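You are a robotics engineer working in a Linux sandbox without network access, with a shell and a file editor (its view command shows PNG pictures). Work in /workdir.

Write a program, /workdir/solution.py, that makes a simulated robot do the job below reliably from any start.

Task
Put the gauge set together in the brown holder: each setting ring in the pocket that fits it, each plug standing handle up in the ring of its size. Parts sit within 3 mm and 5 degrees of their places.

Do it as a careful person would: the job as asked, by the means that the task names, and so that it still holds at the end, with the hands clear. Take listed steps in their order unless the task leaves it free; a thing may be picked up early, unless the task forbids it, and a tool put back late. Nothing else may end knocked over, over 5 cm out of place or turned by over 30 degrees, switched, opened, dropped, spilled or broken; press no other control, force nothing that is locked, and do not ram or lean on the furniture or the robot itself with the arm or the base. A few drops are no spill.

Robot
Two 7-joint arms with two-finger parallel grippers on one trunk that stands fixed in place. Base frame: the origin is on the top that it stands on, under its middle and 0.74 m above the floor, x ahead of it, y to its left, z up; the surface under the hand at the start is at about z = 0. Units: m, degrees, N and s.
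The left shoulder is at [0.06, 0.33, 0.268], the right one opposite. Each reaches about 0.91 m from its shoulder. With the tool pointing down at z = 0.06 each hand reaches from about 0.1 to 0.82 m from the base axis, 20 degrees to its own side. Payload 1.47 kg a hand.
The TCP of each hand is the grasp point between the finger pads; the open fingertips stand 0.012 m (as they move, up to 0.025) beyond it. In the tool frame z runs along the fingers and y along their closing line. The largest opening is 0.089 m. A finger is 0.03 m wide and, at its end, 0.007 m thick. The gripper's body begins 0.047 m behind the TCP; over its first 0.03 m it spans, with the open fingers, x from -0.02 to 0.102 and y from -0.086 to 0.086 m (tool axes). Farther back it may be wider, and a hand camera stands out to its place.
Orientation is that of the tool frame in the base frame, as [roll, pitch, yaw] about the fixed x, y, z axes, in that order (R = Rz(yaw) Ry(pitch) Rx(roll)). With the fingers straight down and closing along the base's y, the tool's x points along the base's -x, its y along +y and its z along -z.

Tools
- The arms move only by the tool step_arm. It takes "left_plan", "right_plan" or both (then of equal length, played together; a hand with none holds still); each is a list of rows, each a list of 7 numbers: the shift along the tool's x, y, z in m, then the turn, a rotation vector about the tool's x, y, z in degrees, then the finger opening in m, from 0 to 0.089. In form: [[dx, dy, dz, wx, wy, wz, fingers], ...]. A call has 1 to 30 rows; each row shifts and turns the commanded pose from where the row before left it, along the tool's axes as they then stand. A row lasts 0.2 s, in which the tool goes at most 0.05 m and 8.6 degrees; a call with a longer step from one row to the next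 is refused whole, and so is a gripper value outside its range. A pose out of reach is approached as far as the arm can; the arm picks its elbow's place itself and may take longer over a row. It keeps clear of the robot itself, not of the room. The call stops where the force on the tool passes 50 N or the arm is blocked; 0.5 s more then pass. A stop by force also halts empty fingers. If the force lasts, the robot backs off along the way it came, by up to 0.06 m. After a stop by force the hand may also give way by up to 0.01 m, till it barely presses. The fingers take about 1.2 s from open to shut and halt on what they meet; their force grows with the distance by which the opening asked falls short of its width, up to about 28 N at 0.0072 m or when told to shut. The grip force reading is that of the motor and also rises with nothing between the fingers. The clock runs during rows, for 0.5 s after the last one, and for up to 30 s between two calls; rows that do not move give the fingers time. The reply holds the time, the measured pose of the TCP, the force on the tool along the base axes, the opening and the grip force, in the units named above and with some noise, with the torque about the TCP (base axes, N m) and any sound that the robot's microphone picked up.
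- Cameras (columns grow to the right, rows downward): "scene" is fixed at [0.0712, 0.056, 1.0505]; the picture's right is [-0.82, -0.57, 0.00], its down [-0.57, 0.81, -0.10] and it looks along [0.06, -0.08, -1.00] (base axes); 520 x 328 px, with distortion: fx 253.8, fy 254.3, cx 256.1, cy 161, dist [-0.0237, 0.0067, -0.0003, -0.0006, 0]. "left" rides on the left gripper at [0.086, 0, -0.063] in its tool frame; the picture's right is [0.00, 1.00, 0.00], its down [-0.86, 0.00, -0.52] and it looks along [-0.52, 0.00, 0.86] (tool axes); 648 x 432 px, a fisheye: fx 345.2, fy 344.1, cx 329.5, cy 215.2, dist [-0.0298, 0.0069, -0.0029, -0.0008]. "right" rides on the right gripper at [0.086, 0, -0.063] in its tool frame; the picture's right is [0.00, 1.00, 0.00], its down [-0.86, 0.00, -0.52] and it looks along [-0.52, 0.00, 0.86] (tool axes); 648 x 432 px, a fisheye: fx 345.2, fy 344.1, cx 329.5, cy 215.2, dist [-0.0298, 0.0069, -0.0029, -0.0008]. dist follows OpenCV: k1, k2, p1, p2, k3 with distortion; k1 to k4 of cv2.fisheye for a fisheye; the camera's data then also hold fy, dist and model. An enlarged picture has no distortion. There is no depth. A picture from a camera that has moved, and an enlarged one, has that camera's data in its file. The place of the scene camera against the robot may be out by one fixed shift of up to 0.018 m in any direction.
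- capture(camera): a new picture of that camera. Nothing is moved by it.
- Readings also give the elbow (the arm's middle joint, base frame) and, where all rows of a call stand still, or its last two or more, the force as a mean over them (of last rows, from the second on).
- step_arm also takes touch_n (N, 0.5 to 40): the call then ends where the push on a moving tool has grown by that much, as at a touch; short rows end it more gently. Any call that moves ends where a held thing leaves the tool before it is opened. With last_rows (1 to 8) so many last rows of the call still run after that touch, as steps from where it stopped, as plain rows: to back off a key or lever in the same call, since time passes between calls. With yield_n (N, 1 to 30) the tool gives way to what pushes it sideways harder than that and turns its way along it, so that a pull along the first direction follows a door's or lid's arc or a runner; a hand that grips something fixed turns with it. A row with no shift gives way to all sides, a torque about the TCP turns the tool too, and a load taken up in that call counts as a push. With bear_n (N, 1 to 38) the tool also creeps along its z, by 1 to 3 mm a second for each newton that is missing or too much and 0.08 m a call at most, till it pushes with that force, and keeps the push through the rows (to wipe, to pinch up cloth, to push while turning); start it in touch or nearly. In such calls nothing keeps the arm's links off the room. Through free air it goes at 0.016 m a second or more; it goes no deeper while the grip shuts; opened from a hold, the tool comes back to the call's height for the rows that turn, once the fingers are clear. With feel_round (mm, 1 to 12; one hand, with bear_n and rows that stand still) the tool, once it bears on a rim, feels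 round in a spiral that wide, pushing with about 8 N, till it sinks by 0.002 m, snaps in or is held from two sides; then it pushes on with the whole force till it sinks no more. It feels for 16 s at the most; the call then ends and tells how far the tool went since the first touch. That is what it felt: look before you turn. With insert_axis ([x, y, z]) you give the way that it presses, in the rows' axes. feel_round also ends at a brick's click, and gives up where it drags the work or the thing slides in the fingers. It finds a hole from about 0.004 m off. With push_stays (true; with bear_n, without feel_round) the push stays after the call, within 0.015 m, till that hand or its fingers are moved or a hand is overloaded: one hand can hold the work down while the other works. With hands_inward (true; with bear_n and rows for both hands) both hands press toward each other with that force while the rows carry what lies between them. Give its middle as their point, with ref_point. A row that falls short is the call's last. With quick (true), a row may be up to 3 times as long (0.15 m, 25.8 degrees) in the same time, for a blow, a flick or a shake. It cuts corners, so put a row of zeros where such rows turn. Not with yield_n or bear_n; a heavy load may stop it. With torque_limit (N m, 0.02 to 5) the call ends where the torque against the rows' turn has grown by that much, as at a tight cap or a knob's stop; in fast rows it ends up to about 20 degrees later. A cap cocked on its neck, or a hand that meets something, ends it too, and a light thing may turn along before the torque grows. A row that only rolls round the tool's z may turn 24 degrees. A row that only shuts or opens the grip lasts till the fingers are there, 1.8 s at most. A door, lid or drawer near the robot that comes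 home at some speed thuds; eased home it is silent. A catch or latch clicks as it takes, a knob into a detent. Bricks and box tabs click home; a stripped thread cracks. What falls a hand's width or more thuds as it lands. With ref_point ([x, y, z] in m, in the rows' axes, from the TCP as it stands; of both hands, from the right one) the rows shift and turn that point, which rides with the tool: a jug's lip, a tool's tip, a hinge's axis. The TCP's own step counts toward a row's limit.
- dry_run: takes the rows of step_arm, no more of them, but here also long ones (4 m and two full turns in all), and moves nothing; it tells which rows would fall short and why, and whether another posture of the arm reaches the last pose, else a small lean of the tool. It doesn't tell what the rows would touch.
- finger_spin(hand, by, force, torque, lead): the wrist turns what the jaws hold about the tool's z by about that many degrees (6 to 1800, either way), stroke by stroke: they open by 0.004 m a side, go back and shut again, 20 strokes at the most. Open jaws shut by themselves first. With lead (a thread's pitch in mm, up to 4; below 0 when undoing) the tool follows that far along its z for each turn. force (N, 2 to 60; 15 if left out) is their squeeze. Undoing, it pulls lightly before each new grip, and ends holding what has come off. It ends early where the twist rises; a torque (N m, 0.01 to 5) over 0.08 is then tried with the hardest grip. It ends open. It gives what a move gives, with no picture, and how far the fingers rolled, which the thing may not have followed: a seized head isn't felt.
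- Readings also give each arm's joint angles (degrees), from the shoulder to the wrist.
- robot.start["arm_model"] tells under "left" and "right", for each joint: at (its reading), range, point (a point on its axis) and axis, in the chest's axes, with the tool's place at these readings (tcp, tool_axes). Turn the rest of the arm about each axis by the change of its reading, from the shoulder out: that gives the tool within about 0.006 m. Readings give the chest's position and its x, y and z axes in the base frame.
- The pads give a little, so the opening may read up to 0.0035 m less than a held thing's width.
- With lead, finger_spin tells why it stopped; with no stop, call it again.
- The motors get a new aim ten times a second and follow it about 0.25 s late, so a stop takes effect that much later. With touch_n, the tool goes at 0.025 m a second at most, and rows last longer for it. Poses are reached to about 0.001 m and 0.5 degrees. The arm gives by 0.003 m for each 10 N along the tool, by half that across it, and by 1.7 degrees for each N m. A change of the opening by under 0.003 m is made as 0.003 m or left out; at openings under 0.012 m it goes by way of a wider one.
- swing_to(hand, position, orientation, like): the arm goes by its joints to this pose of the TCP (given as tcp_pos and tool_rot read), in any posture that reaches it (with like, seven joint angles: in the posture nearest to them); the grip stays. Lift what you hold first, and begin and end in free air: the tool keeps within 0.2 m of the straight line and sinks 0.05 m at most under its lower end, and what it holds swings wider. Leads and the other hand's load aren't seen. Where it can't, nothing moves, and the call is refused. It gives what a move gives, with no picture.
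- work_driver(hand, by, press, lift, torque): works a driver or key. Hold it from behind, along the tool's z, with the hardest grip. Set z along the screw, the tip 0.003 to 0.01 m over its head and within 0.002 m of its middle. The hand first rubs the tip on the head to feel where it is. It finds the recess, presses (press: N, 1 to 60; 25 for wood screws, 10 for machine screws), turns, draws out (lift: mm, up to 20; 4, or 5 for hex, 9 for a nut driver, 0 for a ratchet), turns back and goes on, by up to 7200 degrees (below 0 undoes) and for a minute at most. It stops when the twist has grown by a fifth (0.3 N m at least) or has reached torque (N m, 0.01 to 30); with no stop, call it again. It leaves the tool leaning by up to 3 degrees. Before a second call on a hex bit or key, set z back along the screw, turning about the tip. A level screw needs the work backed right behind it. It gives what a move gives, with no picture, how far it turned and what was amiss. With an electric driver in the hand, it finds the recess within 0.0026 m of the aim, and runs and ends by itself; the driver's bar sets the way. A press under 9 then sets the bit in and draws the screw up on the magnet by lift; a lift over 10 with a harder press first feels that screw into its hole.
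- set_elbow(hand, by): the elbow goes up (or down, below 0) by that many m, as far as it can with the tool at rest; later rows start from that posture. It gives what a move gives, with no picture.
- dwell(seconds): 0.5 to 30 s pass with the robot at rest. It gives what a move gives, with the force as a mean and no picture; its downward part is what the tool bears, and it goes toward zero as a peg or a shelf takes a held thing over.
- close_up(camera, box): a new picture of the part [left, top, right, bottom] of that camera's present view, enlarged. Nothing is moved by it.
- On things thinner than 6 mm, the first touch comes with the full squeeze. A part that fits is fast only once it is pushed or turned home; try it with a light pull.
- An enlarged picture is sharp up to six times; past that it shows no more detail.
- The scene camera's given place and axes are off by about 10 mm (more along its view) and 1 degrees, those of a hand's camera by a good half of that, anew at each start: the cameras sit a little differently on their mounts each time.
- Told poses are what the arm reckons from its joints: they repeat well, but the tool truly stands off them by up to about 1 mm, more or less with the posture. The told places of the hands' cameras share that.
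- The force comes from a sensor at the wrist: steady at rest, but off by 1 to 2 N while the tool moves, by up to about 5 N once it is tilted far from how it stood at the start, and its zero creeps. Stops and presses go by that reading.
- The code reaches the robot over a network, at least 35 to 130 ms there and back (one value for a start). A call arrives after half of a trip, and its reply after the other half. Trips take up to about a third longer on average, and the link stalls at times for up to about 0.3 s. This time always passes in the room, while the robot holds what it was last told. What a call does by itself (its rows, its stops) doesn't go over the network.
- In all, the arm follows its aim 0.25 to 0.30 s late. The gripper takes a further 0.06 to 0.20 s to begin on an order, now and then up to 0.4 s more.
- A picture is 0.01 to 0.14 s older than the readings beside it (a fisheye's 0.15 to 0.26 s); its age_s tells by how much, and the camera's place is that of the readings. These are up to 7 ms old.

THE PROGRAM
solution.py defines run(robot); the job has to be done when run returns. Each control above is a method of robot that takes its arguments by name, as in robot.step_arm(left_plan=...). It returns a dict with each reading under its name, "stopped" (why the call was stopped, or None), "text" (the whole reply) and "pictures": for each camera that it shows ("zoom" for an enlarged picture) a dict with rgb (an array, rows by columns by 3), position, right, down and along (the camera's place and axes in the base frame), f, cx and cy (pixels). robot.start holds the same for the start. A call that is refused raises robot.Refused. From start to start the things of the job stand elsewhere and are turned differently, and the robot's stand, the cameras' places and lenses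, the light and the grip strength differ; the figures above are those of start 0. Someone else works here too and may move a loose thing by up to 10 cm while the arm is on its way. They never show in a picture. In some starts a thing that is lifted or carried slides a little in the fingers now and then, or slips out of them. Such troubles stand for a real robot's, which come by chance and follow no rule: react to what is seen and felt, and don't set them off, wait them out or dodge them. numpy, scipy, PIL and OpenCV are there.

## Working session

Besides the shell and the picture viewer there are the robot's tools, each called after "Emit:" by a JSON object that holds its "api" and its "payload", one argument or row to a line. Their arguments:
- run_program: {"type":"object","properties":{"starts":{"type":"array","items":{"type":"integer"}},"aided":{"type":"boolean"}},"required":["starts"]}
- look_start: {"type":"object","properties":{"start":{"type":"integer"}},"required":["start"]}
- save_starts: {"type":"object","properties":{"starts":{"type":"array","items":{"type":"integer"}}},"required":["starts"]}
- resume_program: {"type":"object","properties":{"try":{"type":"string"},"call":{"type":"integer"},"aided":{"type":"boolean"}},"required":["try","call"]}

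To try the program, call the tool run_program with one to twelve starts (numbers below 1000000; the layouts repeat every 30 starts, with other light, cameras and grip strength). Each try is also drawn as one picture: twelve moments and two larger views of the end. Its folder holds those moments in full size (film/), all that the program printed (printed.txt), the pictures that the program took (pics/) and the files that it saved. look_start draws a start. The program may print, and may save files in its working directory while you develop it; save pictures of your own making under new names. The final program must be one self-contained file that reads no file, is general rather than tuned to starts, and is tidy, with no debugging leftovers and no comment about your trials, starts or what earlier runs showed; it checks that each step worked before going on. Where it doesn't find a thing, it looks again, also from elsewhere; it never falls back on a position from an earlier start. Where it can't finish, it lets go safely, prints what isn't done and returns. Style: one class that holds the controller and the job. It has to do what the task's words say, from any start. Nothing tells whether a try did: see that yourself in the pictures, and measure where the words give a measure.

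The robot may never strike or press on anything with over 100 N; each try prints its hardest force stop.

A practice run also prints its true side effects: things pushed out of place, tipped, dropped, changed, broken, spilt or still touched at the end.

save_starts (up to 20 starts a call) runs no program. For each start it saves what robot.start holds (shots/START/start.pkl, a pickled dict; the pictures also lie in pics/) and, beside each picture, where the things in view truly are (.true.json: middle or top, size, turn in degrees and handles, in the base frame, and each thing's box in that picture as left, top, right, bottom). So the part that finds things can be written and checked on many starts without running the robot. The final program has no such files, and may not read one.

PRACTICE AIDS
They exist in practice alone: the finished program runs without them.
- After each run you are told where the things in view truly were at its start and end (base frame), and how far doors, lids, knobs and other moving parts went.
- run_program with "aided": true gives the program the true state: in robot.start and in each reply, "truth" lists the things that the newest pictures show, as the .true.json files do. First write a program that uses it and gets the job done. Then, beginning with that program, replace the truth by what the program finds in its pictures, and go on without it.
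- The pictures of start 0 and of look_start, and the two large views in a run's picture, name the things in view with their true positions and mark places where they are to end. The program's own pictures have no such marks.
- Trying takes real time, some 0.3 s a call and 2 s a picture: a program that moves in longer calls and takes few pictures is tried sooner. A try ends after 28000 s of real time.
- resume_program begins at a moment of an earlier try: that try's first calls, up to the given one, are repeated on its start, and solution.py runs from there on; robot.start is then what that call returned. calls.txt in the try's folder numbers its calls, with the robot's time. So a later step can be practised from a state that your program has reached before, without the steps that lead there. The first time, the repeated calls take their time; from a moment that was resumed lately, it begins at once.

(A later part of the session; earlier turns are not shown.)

View /workdir/runs/036_start329/film.png

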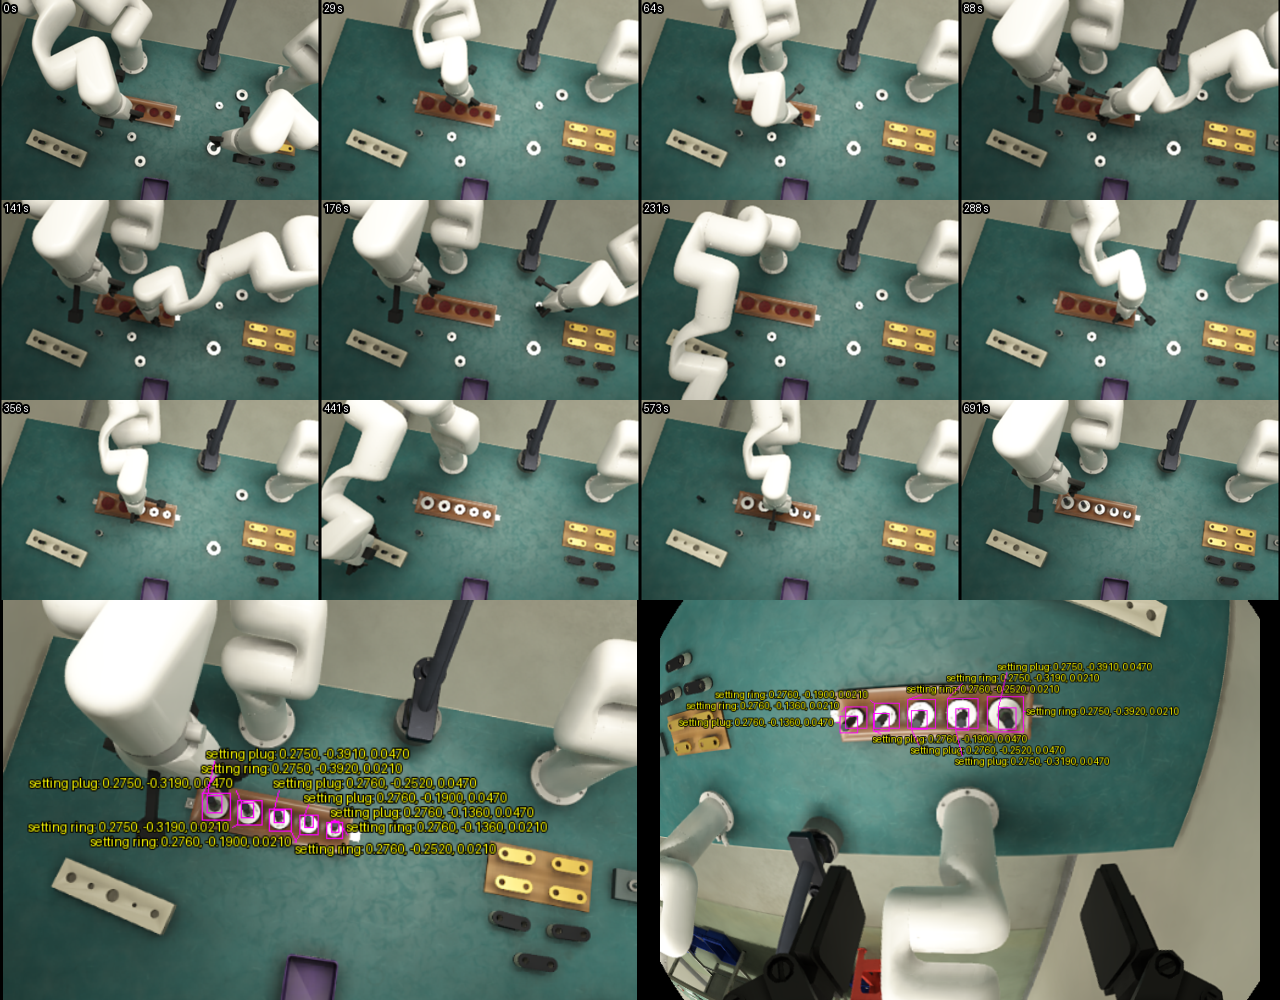

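View /workdir/runs/036_start5036/film.png

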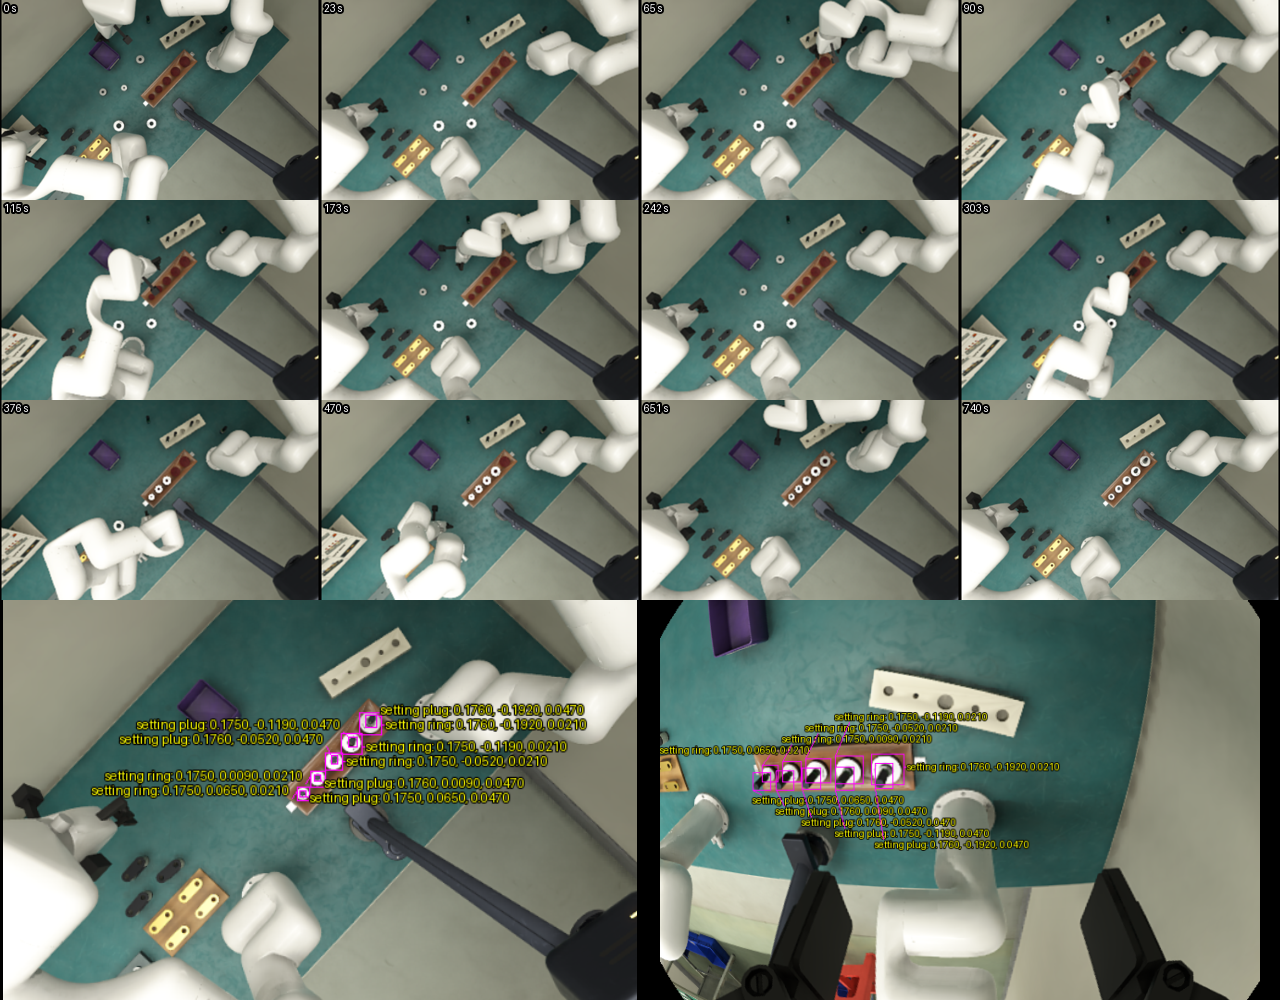

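Emit:
{"api": "run_program", "payload": {
  "starts": [70019,81234,90001,123456,200009,333333,456781,505050,654329,777787,888883,999989]
}}

```text
start 70019: the program ran to its end; ended at 863 s after 662 calls; force stops 0; side effects: none; picture: runs/037_start70019/film.png
truly, at the start (base frame, m): setting ring middle [0.19, 0.076, 0.009], turned 164.0 degrees; setting plug middle [0.508, -0.504, 0.043], turned -101.0 degrees; setting ring middle [0.393, -0.261, 0.009], turned -33.0 degrees; setting plug middle [0.489, -0.602, 0.043], turned -101.0 degrees; setting ring middle [0.483, -0.206, 0.009], turned 95.0 degrees; setting plug middle [0.517, -0.459, 0.043], turned -101.0 degrees; setting ring middle [0.125, 0.166, 0.009], turned -98.0 degrees; setting plug middle [0.3, -0.586, 0.035], turned 115.0 degrees; setting ring middle [0.373, 0.079, 0.009], turned -11.0 degrees; setting plug middle [0.406, -0.394, 0.035], turned 23.0 degrees; inner link middle [0.39, 0.25, 0.015], turned -94.0 degrees; outer plate middle [0.315, 0.249, 0.022], turned -90.0 degrees; outer plate middle [0.255, 0.249, 0.022], turned -90.0 degrees; stock tub middle [0.6, -0.125, 0.03], turned -87.0 degrees; inner link middle [0.46, 0.31, 0.015], turned -88.0 degrees; plate rest middle [0.285, 0.305, 0.01], turned -90.0 degrees
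truly, at the end (base frame, m): setting ring middle [0.275, -0.136, 0.021], turned 136.0 degrees; setting plug middle [0.275, -0.136, 0.047], turned -30.0 degrees; setting ring middle [0.276, -0.191, 0.021], turned -3.0 degrees; setting plug middle [0.276, -0.191, 0.047], turned -74.0 degrees; setting ring middle [0.274, -0.252, 0.021], turned 110.0 degrees; setting plug middle [0.274, -0.252, 0.047], turned -30.0 degrees; setting ring middle [0.275, -0.319, 0.021], turned -127.0 degrees; setting plug middle [0.275, -0.319, 0.047], turned -180.0 degrees; setting ring middle [0.276, -0.392, 0.021], turned -71.0 degrees; setting plug middle [0.276, -0.392, 0.047], turned -1.0 degrees
Trouble with the 20 mm ring: the right hand did not arrive: stopped in row 5 (right hand): the held thing left the tool; the commanded pose is now the measured one.
Trouble with the 16 mm plug: the right hand did not arrive: stopped in row 6 (right hand): the held thing left the tool; the commanded pose is now the measured one.
Trouble with the 16 mm plug: it does not sit right.
All rings and plugs are in place.

start 81234: the program ran to its end; ended at 629 s after 471 calls; force stops 0; side effects: none; picture: runs/037_start81234/film.png
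truly, at the start (base frame, m): setting ring middle [0.088, -0.15, 0.009], turned -178.0 degrees; setting plug middle [0.436, -0.323, 0.043], turned -61.0 degrees; setting ring middle [0.491, -0.122, 0.009], turned -61.0 degrees; setting plug middle [0.485, -0.41, 0.043], turned -61.0 degrees; setting ring middle [0.365, 0.194, 0.009], turned 1.0 degrees; setting plug middle [0.414, -0.283, 0.043], turned -61.0 degrees; setting ring middle [0.134, -0.024, 0.009], turned -48.0 degrees; setting plug middle [0.443, -0.557, 0.035], turned 59.0 degrees; setting ring middle [0.391, -0.11, 0.009], turned -39.0 degrees; setting plug middle [0.2, -0.544, 0.035], turned 152.0 degrees; stock tub middle [0.6, -0.025, 0.03], turned -87.0 degrees; inner link middle [0.39, 0.35, 0.015], turned -94.0 degrees; outer plate middle [0.315, 0.349, 0.022], turned -90.0 degrees; gauge stand middle [0.461, -0.367, 0.012], turned -61.0 degrees; outer plate middle [0.255, 0.349, 0.022], turned -90.0 degrees; inner link middle [0.46, 0.41, 0.015], turned -88.0 degrees
truly, at the end (base frame, m): setting ring middle [0.275, -0.036, 0.021], turned -147.0 degrees; setting plug middle [0.275, -0.036, 0.047], turned -15.0 degrees; setting ring middle [0.275, -0.09, 0.021], turned -60.0 degrees; setting plug middle [0.275, -0.09, 0.047], turned -15.0 degrees; setting ring middle [0.276, -0.152, 0.021], turned -30.0 degrees; setting plug middle [0.276, -0.152, 0.047], turned -15.0 degrees; setting ring middle [0.276, -0.219, 0.021], turned -3.0 degrees; setting plug middle [0.276, -0.219, 0.047], turned 104.0 degrees; setting ring middle [0.276, -0.292, 0.021], turned -99.0 degrees; setting plug middle [0.276, -0.292, 0.047], turned -165.0 degrees; outer plate middle [0.315, 0.349, 0.022], turned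 -90.0 degrees
All rings and plugs are in place.

start 90001: the program ran to its end; ended at 583 s after 457 calls; force stops 0; side effects: none; picture: runs/037_start90001/film.png
truly, at the start (base frame, m): setting ring middle [0.315, 0.194, 0.009], turned 119.0 degrees; setting plug middle [0.282, -0.467, 0.043], turned -91.0 degrees; setting ring middle [0.105, 0.084, 0.009], turned 147.0 degrees; setting plug middle [0.281, -0.567, 0.043], turned -91.0 degrees; setting ring middle [0.25, 0.112, 0.009], turned -72.0 degrees; setting plug middle [0.283, -0.421, 0.043], turned -91.0 degrees; setting ring middle [0.105, 0.004, 0.009], turned 9.0 degrees; setting plug middle [0.379, -0.402, 0.035], turned 97.0 degrees; setting ring middle [0.428, -0.172, 0.009], turned 16.0 degrees; setting plug middle [0.375, -0.285, 0.035], turned 79.0 degrees; outer plate middle [0.315, 0.349, 0.022], turned -90.0 degrees; inner link middle [0.39, 0.35, 0.015], turned -94.0 degrees; outer plate middle [0.255, 0.349, 0.022], turned -90.0 degrees; stock tub middle [0.6, -0.025, 0.03], turned -87.0 degrees; inner link middle [0.46, 0.41, 0.015], turned -88.0 degrees; plate rest middle [0.285, 0.405, 0.01], turned -90.0 degrees
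truly, at the end (base frame, m): setting ring middle [0.275, -0.035, 0.021], turned 89.0 degrees; setting plug middle [0.275, -0.035, 0.047], turned -14.0 degrees; setting ring middle [0.275, -0.091, 0.021], turned 164.0 degrees; setting plug middle [0.275, -0.091, 0.047], turned -16.0 degrees; setting ring middle [0.275, -0.152, 0.021], turned -102.0 degrees; setting plug middle [0.275, -0.152, 0.047], turned -15.0 degrees; setting ring middle [0.275, -0.219, 0.021], turned -100.0 degrees; setting plug middle [0.275, -0.219, 0.047], turned 134.0 degrees; setting ring middle [0.275, -0.292, 0.021], turned 1.0 degrees; setting plug middle [0.275, -0.292, 0.047], turned 90.0 degrees
All rings and plugs are in place.

start 123456: the program ran to its end; ended at 680 s after 529 calls; force stops 0; side effects: none; picture: runs/037_start123456/film.png
truly, at the start (base frame, m): setting ring middle [0.4, 0.036, 0.009], turned 173.0 degrees; setting plug middle [0.373, -0.451, 0.043], turned -92.0 degrees; setting ring middle [0.143, -0.009, 0.009], turned 59.0 degrees; setting plug middle [0.369, -0.551, 0.043], turned -92.0 degrees; setting ring middle [0.312, 0.083, 0.009], turned 149.0 degrees; setting plug middle [0.375, -0.405, 0.043], turned -92.0 degrees; setting ring middle [0.387, -0.104, 0.009], turned -90.0 degrees; setting plug middle [0.188, -0.307, 0.035], turned -135.0 degrees; setting ring middle [0.352, 0.174, 0.009], turned 37.0 degrees; setting plug middle [0.473, -0.478, 0.035], turned -2.0 degrees; inner link middle [0.39, 0.35, 0.015], turned -94.0 degrees; outer plate middle [0.315, 0.349, 0.022], turned -90.0 degrees; outer plate middle [0.255, 0.349, 0.022], turned -90.0 degrees; inner link middle [0.46, 0.41, 0.015], turned -88.0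 degrees; plate rest middle [0.285, 0.405, 0.01], turned -90.0 degrees; inner link middle [0.39, 0.47, 0.015], turned -87.0 degrees
truly, at the end (base frame, m): setting ring middle [0.275, -0.036, 0.021], turned 128.0 degrees; setting plug middle [0.275, -0.036, 0.047], turned 180.0 degrees; setting ring middle [0.275, -0.091, 0.021], turned 57.0 degrees; setting plug middle [0.275, -0.091, 0.047], turned 15.0 degrees; setting ring middle [0.275, -0.152, 0.021], turned 134.0 degrees; setting plug middle [0.275, -0.152, 0.047], turned -16.0 degrees; setting ring middle [0.275, -0.219, 0.021], turned -105.0 degrees; setting plug middle [0.275, -0.219, 0.047], turned -120.0 degrees; setting ring middle [0.275, -0.293, 0.021], turned 23.0 degrees; setting plug middle [0.275, -0.293, 0.047], turned 15.0 degrees; outer plate middle [0.315, 0.349, 0.022], turned -90.0 degrees
Trouble with the 8 mm ring: the left hand did not arrive: stopped in row 9 (left hand): the held thing left the tool; the commanded pose is now the measured one.
Trouble with the 8 mm plug: the right hand did not arrive: stopped in row 12 (right hand): the held thing left the tool; the commanded pose is now the measured one.
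All rings and plugs are in place.

start 200009: the program ran to its end; ended at 615 s after 465 calls; force stops 0; side effects: none; picture: runs/037_start200009/film.png
truly, at the start (base frame, m): setting ring middle [0.19, 0.076, 0.009], turned 164.0 degrees; setting plug middle [0.508, -0.504, 0.043], turned -101.0 degrees; setting ring middle [0.393, -0.261, 0.009], turned -33.0 degrees; setting plug middle [0.489, -0.602, 0.043], turned -101.0 degrees; setting ring middle [0.483, -0.206, 0.009], turned 95.0 degrees; setting plug middle [0.516, -0.459, 0.043], turned -101.0 degrees; setting ring middle [0.125, 0.166, 0.009], turned -98.0 degrees; setting plug middle [0.3, -0.586, 0.035], turned 115.0 degrees; setting ring middle [0.373, 0.079, 0.009], turned -11.0 degrees; setting plug middle [0.406, -0.394, 0.035], turned 23.0 degrees; gauge stand middle [0.498, -0.553, 0.012], turned -101.0 degrees; inner link middle [0.39, 0.25, 0.015], turned -94.0 degrees; stock tub middle [0.6, -0.125, 0.03], turned -87.0 degrees; inner link middle [0.46, 0.31, 0.015], turned -88.0 degrees; outer plate middle [0.315, 0.249, 0.022], turned -90.0 degrees; outer plate middle [0.255, 0.249, 0.022], turned -90.0 degrees
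truly, at the end (base frame, m): setting ring middle [0.275, -0.136, 0.021], turned 119.0 degrees; setting plug middle [0.275, -0.135, 0.047], turned -29.0 degrees; setting ring middle [0.276, -0.191, 0.021], turned -3.0 degrees; setting plug middle [0.276, -0.191, 0.047], turned -75.0 degrees; setting ring middle [0.275, -0.252, 0.021], turned 95.0 degrees; setting plug middle [0.275, -0.252, 0.047], turned -75.0 degrees; setting ring middle [0.275, -0.319, 0.021], turned -143.0 degrees; setting plug middle [0.275, -0.32, 0.047], turned 150.0 degrees; setting ring middle [0.275, -0.393, 0.021], turned -70.0 degrees; setting plug middle [0.275, -0.393, 0.047], turned 16.0 degrees
All rings and plugs are in place.

start 333333: the program ran to its end; ended at 716 s after 509 calls; force stops 0; side effects: none; picture: runs/037_start333333/film.png
truly, at the start (base frame, m): setting ring middle [0.124, 0.21, 0.009], turned 37.0 degrees; setting plug middle [0.342, -0.342, 0.043], turned -98.0 degrees; setting ring middle [0.39, -0.14, 0.009], turned -109.0 degrees; setting plug middle [0.328, -0.441, 0.043], turned -98.0 degrees; setting ring middle [0.282, 0.0, 0.009], turned -26.0 degrees; setting plug middle [0.349, -0.297, 0.043], turned -98.0 degrees; setting ring middle [0.281, -0.181, 0.009], turned -177.0 degrees; setting plug middle [0.188, -0.558, 0.035], turned -119.0 degrees; setting ring middle [0.349, 0.089, 0.009], turned 102.0 degrees; setting plug middle [0.42, -0.255, 0.035], turned 116.0 degrees; stock tub middle [0.5, 0.025, 0.03], turned -87.0 degrees; gauge stand middle [0.335, -0.392, 0.012], turned -98.0 degrees; inner link middle [0.29, 0.4, 0.015], turned -94.0 degrees; inner link middle [0.36, 0.46, 0.015], turned -88.0 degrees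; outer plate middle [0.215, 0.399, 0.022], turned -90.0 degrees
truly, at the end (base frame, m): setting ring middle [0.175, 0.014, 0.021], turned -98.0 degrees; setting plug middle [0.175, 0.014, 0.047], turned -30.0 degrees; setting ring middle [0.175, -0.041, 0.021], turned -78.0 degrees; setting plug middle [0.175, -0.041, 0.047], turned -31.0 degrees; setting ring middle [0.175, -0.102, 0.021], turned -40.0 degrees; setting plug middle [0.175, -0.102, 0.047], turned -60.0 degrees; setting ring middle [0.175, -0.169, 0.021], turned -131.0 degrees; setting plug middle [0.175, -0.169, 0.047], turned -60.0 degrees; setting ring middle [0.175, -0.243, 0.021], turned 72.0 degrees; setting plug middle [0.175, -0.243, 0.047], turned 90.0 degrees
Trouble with the 20 mm ring: the left hand did not arrive: out of reach.
All rings and plugs are in place.

start 456781: the program ran to its end; ended at 610 s after 463 calls; force stops 0; side effects: none; picture: runs/037_start456781/film.png
truly, at the start (base frame, m): setting ring middle [0.315, 0.194, 0.009], turned 119.0 degrees; setting plug middle [0.282, -0.467, 0.043], turned -91.0 degrees; setting ring middle [0.105, 0.084, 0.009], turned 147.0 degrees; setting plug middle [0.281, -0.567, 0.043], turned -91.0 degrees; setting ring middle [0.25, 0.112, 0.009], turned -72.0 degrees; setting plug middle [0.283, -0.421, 0.043], turned -91.0 degrees; setting ring middle [0.105, 0.004, 0.009], turned 9.0 degrees; setting plug middle [0.379, -0.402, 0.035], turned 97.0 degrees; setting ring middle [0.428, -0.172, 0.009], turned 16.0 degrees; setting plug middle [0.375, -0.285, 0.035], turned 79.0 degrees; outer plate middle [0.315, 0.349, 0.022], turned -90.0 degrees; inner link middle [0.39, 0.35, 0.015],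 turned -94.0 degrees; outer plate middle [0.255, 0.349, 0.022], turned -90.0 degrees; plate rest middle [0.285, 0.405, 0.01], turned -90.0 degrees; inner link middle [0.46, 0.41, 0.015], turned -88.0 degrees; stock tub middle [0.6, -0.025, 0.03], turned -87.0 degrees
truly, at the end (base frame, m): setting ring middle [0.276, -0.036, 0.021], turned 90.0 degrees; setting plug middle [0.276, -0.036, 0.047], turned -15.0 degrees; setting ring middle [0.275, -0.091, 0.021], turned 163.0 degrees; setting plug middle [0.274, -0.091, 0.047], turned -15.0 degrees; setting ring middle [0.275, -0.152, 0.021], turned -101.0 degrees; setting plug middle [0.276, -0.152, 0.047], turned -15.0 degrees; setting ring middle [0.275, -0.219, 0.021], turned -97.0 degrees; setting plug middle [0.275, -0.219, 0.047], turned 134.0 degrees; setting ring middle [0.276, -0.292, 0.021], turned 2.0 degrees; setting plug middle [0.276, -0.292, 0.047], turned 75.0 degrees
All rings and plugs are in place.

start 505050: the program ran to its end; ended at 660 s after 500 calls; force stops 0; side effects: none; picture: runs/037_start505050/film.png
truly, at the start (base frame, m): setting ring middle [0.178, 0.18, 0.009], turned -34.0 degrees; setting plug middle [0.332, -0.352, 0.043], turned -93.0 degrees; setting ring middle [0.383, -0.063, 0.009], turned 128.0 degrees; setting plug middle [0.327, -0.452, 0.043], turned -93.0 degrees; setting ring middle [0.364, -0.143, 0.009], turned -72.0 degrees; setting plug middle [0.334, -0.306, 0.043], turned -93.0 degrees; setting ring middle [0.055, 0.094, 0.009], turned 157.0 degrees; setting plug middle [0.405, -0.465, 0.035], turned 140.0 degrees; setting ring middle [0.321, 0.138, 0.009], turned -155.0 degrees; setting plug middle [0.494, -0.351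, 0.035], turned -18.0 degrees; stock tub middle [0.55, 0.025, 0.03], turned -87.0 degrees; inner link middle [0.34, 0.4, 0.015], turned -94.0 degrees; outer plate middle [0.265, 0.399, 0.022], turned -90.0 degrees; gauge stand middle [0.329, -0.402, 0.012], turned -93.0 degrees; outer plate middle [0.205, 0.399, 0.022], turned -90.0 degrees; inner link middle [0.41, 0.46, 0.015], turned -88.0 degrees
truly, at the end (base frame, m): setting ring middle [0.225, 0.015, 0.021], turned -50.0 degrees; setting plug middle [0.225, 0.015, 0.047], turned -45.0 degrees; setting ring middle [0.225, -0.04, 0.021], turned 146.0 degrees; setting plug middle [0.225, -0.04, 0.047], turned -16.0 degrees; setting ring middle [0.225, -0.101, 0.021], turned -40.0 degrees; setting plug middle [0.225, -0.101, 0.047], turned -60.0 degrees; setting ring middle [0.225, -0.169, 0.021], turned 51.0 degrees; setting plug middle [0.225, -0.169, 0.047], turned -180.0 degrees; setting ring middle [0.226, -0.242, 0.021], turned 161.0 degrees; setting plug middle [0.226, -0.242, 0.047], turned 15.0 degrees
Trouble with the 16 mm ring: it is no longer where it was.
All rings and plugs are in place.

start 654329: the program ran to its end; ended at 684 s after 517 calls; force stops 0; side effects: none; picture: runs/037_start654329/film.png
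truly, at the start (base frame, m): setting ring middle [0.19, 0.076, 0.009], turned 164.0 degrees; setting plug middle [0.508, -0.504, 0.043], turned -101.0 degrees; setting ring middle [0.393, -0.261, 0.009], turned -33.0 degrees; setting plug middle [0.489, -0.602, 0.043], turned -101.0 degrees; setting ring middle [0.483, -0.206, 0.009], turned 95.0 degrees; setting plug middle [0.517, -0.459, 0.043], turned -101.0 degrees; setting ring middle [0.125, 0.166, 0.009], turned -98.0 degrees; setting plug middle [0.3, -0.586, 0.035], turned 115.0 degrees; setting ring middle [0.373, 0.079, 0.009], turned -11.0 degrees; setting plug middle [0.406, -0.394, 0.035], turned 23.0 degrees; inner link middle [0.39, 0.25, 0.015], turned -94.0 degrees; inner link middle [0.46, 0.31, 0.015], turned -88.0 degrees; outer plate middle [0.315, 0.249, 0.022], turned -90.0 degrees; stock tub middle [0.6, -0.125, 0.03], turned -87.0 degrees; outer plate middle [0.255, 0.249, 0.022], turned -90.0 degrees; inner link middle [0.39, 0.37, 0.015], turned -87.0 degrees
truly, at the end (base frame, m): setting ring middle [0.276, -0.135, 0.021], turned 117.0 degrees; setting plug middle [0.276, -0.135, 0.047], turned -30.0 degrees; setting ring middle [0.275, -0.191, 0.021], turned -3.0 degrees; setting plug middle [0.275, -0.191, 0.047], turned -75.0 degrees; setting ring middle [0.275, -0.252, 0.021], turned 109.0 degrees; setting plug middle [0.275, -0.251, 0.047], turned -90.0 degrees; setting ring middle [0.276, -0.319, 0.021], turned -113.0 degrees; setting plug middle [0.276, -0.319, 0.047], turned 180.0 degrees; setting ring middle [0.275, -0.392, 0.021], turned -101.0 degrees; setting plug middle [0.275, -0.392, 0.047], turned 0.0 degrees
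Trouble with the 20 mm ring: the right hand did not arrive: stopped in row 5 (right hand): the held thing left the tool; the commanded pose is now the measured one.
Trouble with the 20 mm ring: the right hand did not arrive: stopped in row 6 (right hand): the held thing left the tool; the commanded pose is now the measured one.
All rings and plugs are in place.

start 777787: the program ran to its end; ended at 613 s after 458 calls; force stops 0; side effects: none; picture: runs/037_start777787/film.png
truly, at the start (base frame, m): setting ring middle [0.143, -0.058, 0.009], turned -161.0 degrees; setting plug middle [0.351, -0.471, 0.043], turned -104.0 degrees; setting ring middle [0.425, -0.085, 0.009], turned 104.0 degrees; setting plug middle [0.327, -0.568, 0.043], turned -104.0 degrees; setting ring middle [0.412, -0.258, 0.009], turned 51.0 degrees; setting plug middle [0.363, -0.426, 0.043], turned -104.0 degrees; setting ring middle [0.387, -0.178, 0.009], turned 90.0 degrees; setting plug middle [0.543, -0.334, 0.035], turned 178.0 degrees; setting ring middle [0.231, 0.227, 0.009], turned -63.0 degrees; setting plug middle [0.566, -0.218, 0.035], turned 31.0 degrees; stock tub middle [0.6, -0.025, 0.03], turned -87.0 degrees; gauge stand middle [0.339, -0.519, 0.012], turned -104.0 degrees
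truly, at the end (base frame, m): setting ring middle [0.275, -0.036, 0.021], turned -145.0 degrees; setting plug middle [0.274, -0.036, 0.047], turned -30.0 degrees; setting ring middle [0.275, -0.091, 0.021], turned 89.0 degrees; setting plug middle [0.275, -0.091, 0.047], turned -15.0 degrees; setting ring middle [0.276, -0.151, 0.021], turned 67.0 degrees; setting plug middle [0.276, -0.151, 0.047], turned -60.0 degrees; setting ring middle [0.275, -0.218, 0.021], turned 45.0 degrees; setting plug middle [0.275, -0.218, 0.047], turned -165.0 degrees; setting ring middle [0.275, -0.292, 0.021], turned -93.0 degrees; setting plug middle [0.274, -0.292, 0.047], turned 0.0 degrees
All rings and plugs are in place.

start 888883: the program ran to its end; ended at 665 s after 489 calls; force stops 0; side effects: none; picture: runs/037_start888883/film.png
truly, at the start (base frame, m): setting ring middle [0.375, -0.058, 0.009], turned -83.0 degrees; setting plug middle [0.373, -0.406, 0.043], turned -100.0 degrees; setting ring middle [0.403, -0.152, 0.009], turned 80.0 degrees; setting plug middle [0.356, -0.505, 0.043], turned -100.0 degrees; setting ring middle [0.331, 0.077, 0.009], turned -3.0 degrees; setting plug middle [0.381, -0.361, 0.043], turned -100.0 degrees; setting ring middle [0.129, 0.215, 0.009], turned -3.0 degrees; setting plug middle [0.493, -0.497, 0.035], turned -173.0 degrees; setting ring middle [0.112, 0.06, 0.009], turned 24.0 degrees; setting plug middle [0.475, -0.281, 0.035], turned -138.0 degrees; outer plate middle [0.315, 0.349, 0.022], turned -90.0 degrees; inner link middle [0.39, 0.35, 0.015], turned -94.0 degrees; outer plate middle [0.255, 0.349, 0.022], turned -90.0 degrees; gauge stand middle [0.364, -0.455, 0.012], turned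 -100.0 degrees; stock tub middle [0.6, -0.025, 0.03], turned -87.0 degrees; inner link middle [0.46, 0.41, 0.015], turned -88.0 degrees
truly, at the end (base frame, m): setting ring middle [0.276, -0.036, 0.021], turned -68.0 degrees; setting plug middle [0.276, -0.036, 0.047], turned -15.0 degrees; setting ring middle [0.275, -0.091, 0.021], turned 102.0 degrees; setting plug middle [0.275, -0.091, 0.047], turned -75.0 degrees; setting ring middle [0.275, -0.152, 0.021], turned 56.0 degrees; setting plug middle [0.275, -0.152, 0.047], turned -60.0 degrees; setting ring middle [0.276, -0.219, 0.021], turned -17.0 degrees; setting plug middle [0.276, -0.219, 0.047], turned -104.0 degrees; setting ring middle [0.275, -0.293, 0.021], turned -47.0 degrees; setting plug middle [0.275, -0.293, 0.047], turned -135.0 degrees
Trouble with the 16 mm ring: it is no longer where it was.
All rings and plugs are in place.

start 999989: the program ran to its end; ended at 676 s after 509 calls; force stops 0; side effects: none; picture: runs/037_start999989/film.png
truly, at the start (base frame, m): setting ring middle [0.19, 0.076, 0.009], turned 164.0 degrees; setting plug middle [0.508, -0.504, 0.043], turned -101.0 degrees; setting ring middle [0.393, -0.261, 0.009], turned -33.0 degrees; setting plug middle [0.489, -0.602, 0.043], turned -101.0 degrees; setting ring middle [0.483, -0.206, 0.009], turned 95.0 degrees; setting plug middle [0.516, -0.459, 0.043], turned -101.0 degrees; setting ring middle [0.125, 0.166, 0.009], turned -98.0 degrees; setting plug middle [0.3, -0.586, 0.035], turned 115.0 degrees; setting ring middle [0.373, 0.079, 0.009], turned -11.0 degrees; setting plug middle [0.406, -0.394, 0.035], turned 23.0 degrees; gauge stand middle [0.498, -0.553,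 0.012], turned -101.0 degrees; outer plate middle [0.315, 0.249, 0.022], turned -90.0 degrees; inner link middle [0.39, 0.25, 0.015], turned -94.0 degrees; outer plate middle [0.255, 0.249, 0.022], turned -90.0 degrees; stock tub middle [0.6, -0.125, 0.03], turned -87.0 degrees; inner link middle [0.46, 0.31, 0.015], turned -88.0 degrees
truly, at the end (base frame, m): setting ring middle [0.275, -0.136, 0.021], turned 118.0 degrees; setting plug middle [0.275, -0.135, 0.047], turned -30.0 degrees; setting ring middle [0.275, -0.19, 0.021], turned 23.0 degrees; setting plug middle [0.275, -0.19, 0.047], turned -75.0 degrees; setting ring middle [0.276, -0.252, 0.021], turned 110.0 degrees; setting plug middle [0.276, -0.252, 0.047], turned -75.0 degrees; setting ring middle [0.275, -0.32, 0.021], turned -142.0 degrees; setting plug middle [0.275, -0.32, 0.047], turned -180.0 degrees; setting ring middle [0.275, -0.392, 0.021], turned -71.0 degrees; setting plug middle [0.275, -0.392, 0.047], turned 15.0 degrees
Trouble with the 12 mm ring: the right hand did not arrive: stopped in row 6 (right hand): the held thing left the tool; the commanded pose is now the measured one.
Trouble with the 12 mm ring: the right hand did not arrive: stopped in row 6 (right hand): the held thing left the tool; the commanded pose is now the measured one.
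All rings and plugs are in place.
```

```bash
cd /workdir; grep -nE "open\(|pickle|imwrite|imread|truth|TODO|debug|import os|import sys" solution.py; grep -n "print(" solution.py; grep -c "^class " solution.py; cmp solution.py runs/036_start329/solution.py && echo same; python3 -m pyflakes solution.py 2>&1 | head
```

```text
1105:                inside = self.footprint(part, 0.002)
1110:    def footprint(part, margin):
1216:            inside = self.footprint(part, 0.05 if in_stand else 0.008)
1648:            print(f"Trouble with {topic}: {trouble}.")
1685:        print(f"Not in place: {', '.join(missing)}." if missing else "All rings and plugs are in place.")
1
same
python3.13: No module named pyflakes
```

```bash
cd /workdir; for k in "left the tool" "slipped out" "no longer where" "out of reach\|not get down" "sit right" "did not close" "met something" "Not in place" "All rings"; do echo "$k: $(cat runs/03[567]_*/printed.txt | grep -c "$k") lines, $(grep -l "$k" runs/03[567]_*/printed.txt | wc -l) tries"; done; ls -d runs/03[567]_* | wc -l; cmp solution.py runs/037_start999989/solution.py && echo same
```

```text
left the tool: 24 lines, 11 tries
slipped out: 0 lines, 0 tries
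no longer where: 8 lines, 8 tries
out of reach\|not get down: 4 lines, 3 tries
sit right: 1 lines, 1 tries
did not close: 0 lines, 0 tries
met something: 0 lines, 0 tries
Not in place: 0 lines, 0 tries
All rings: 34 lines, 34 tries
34
same
```

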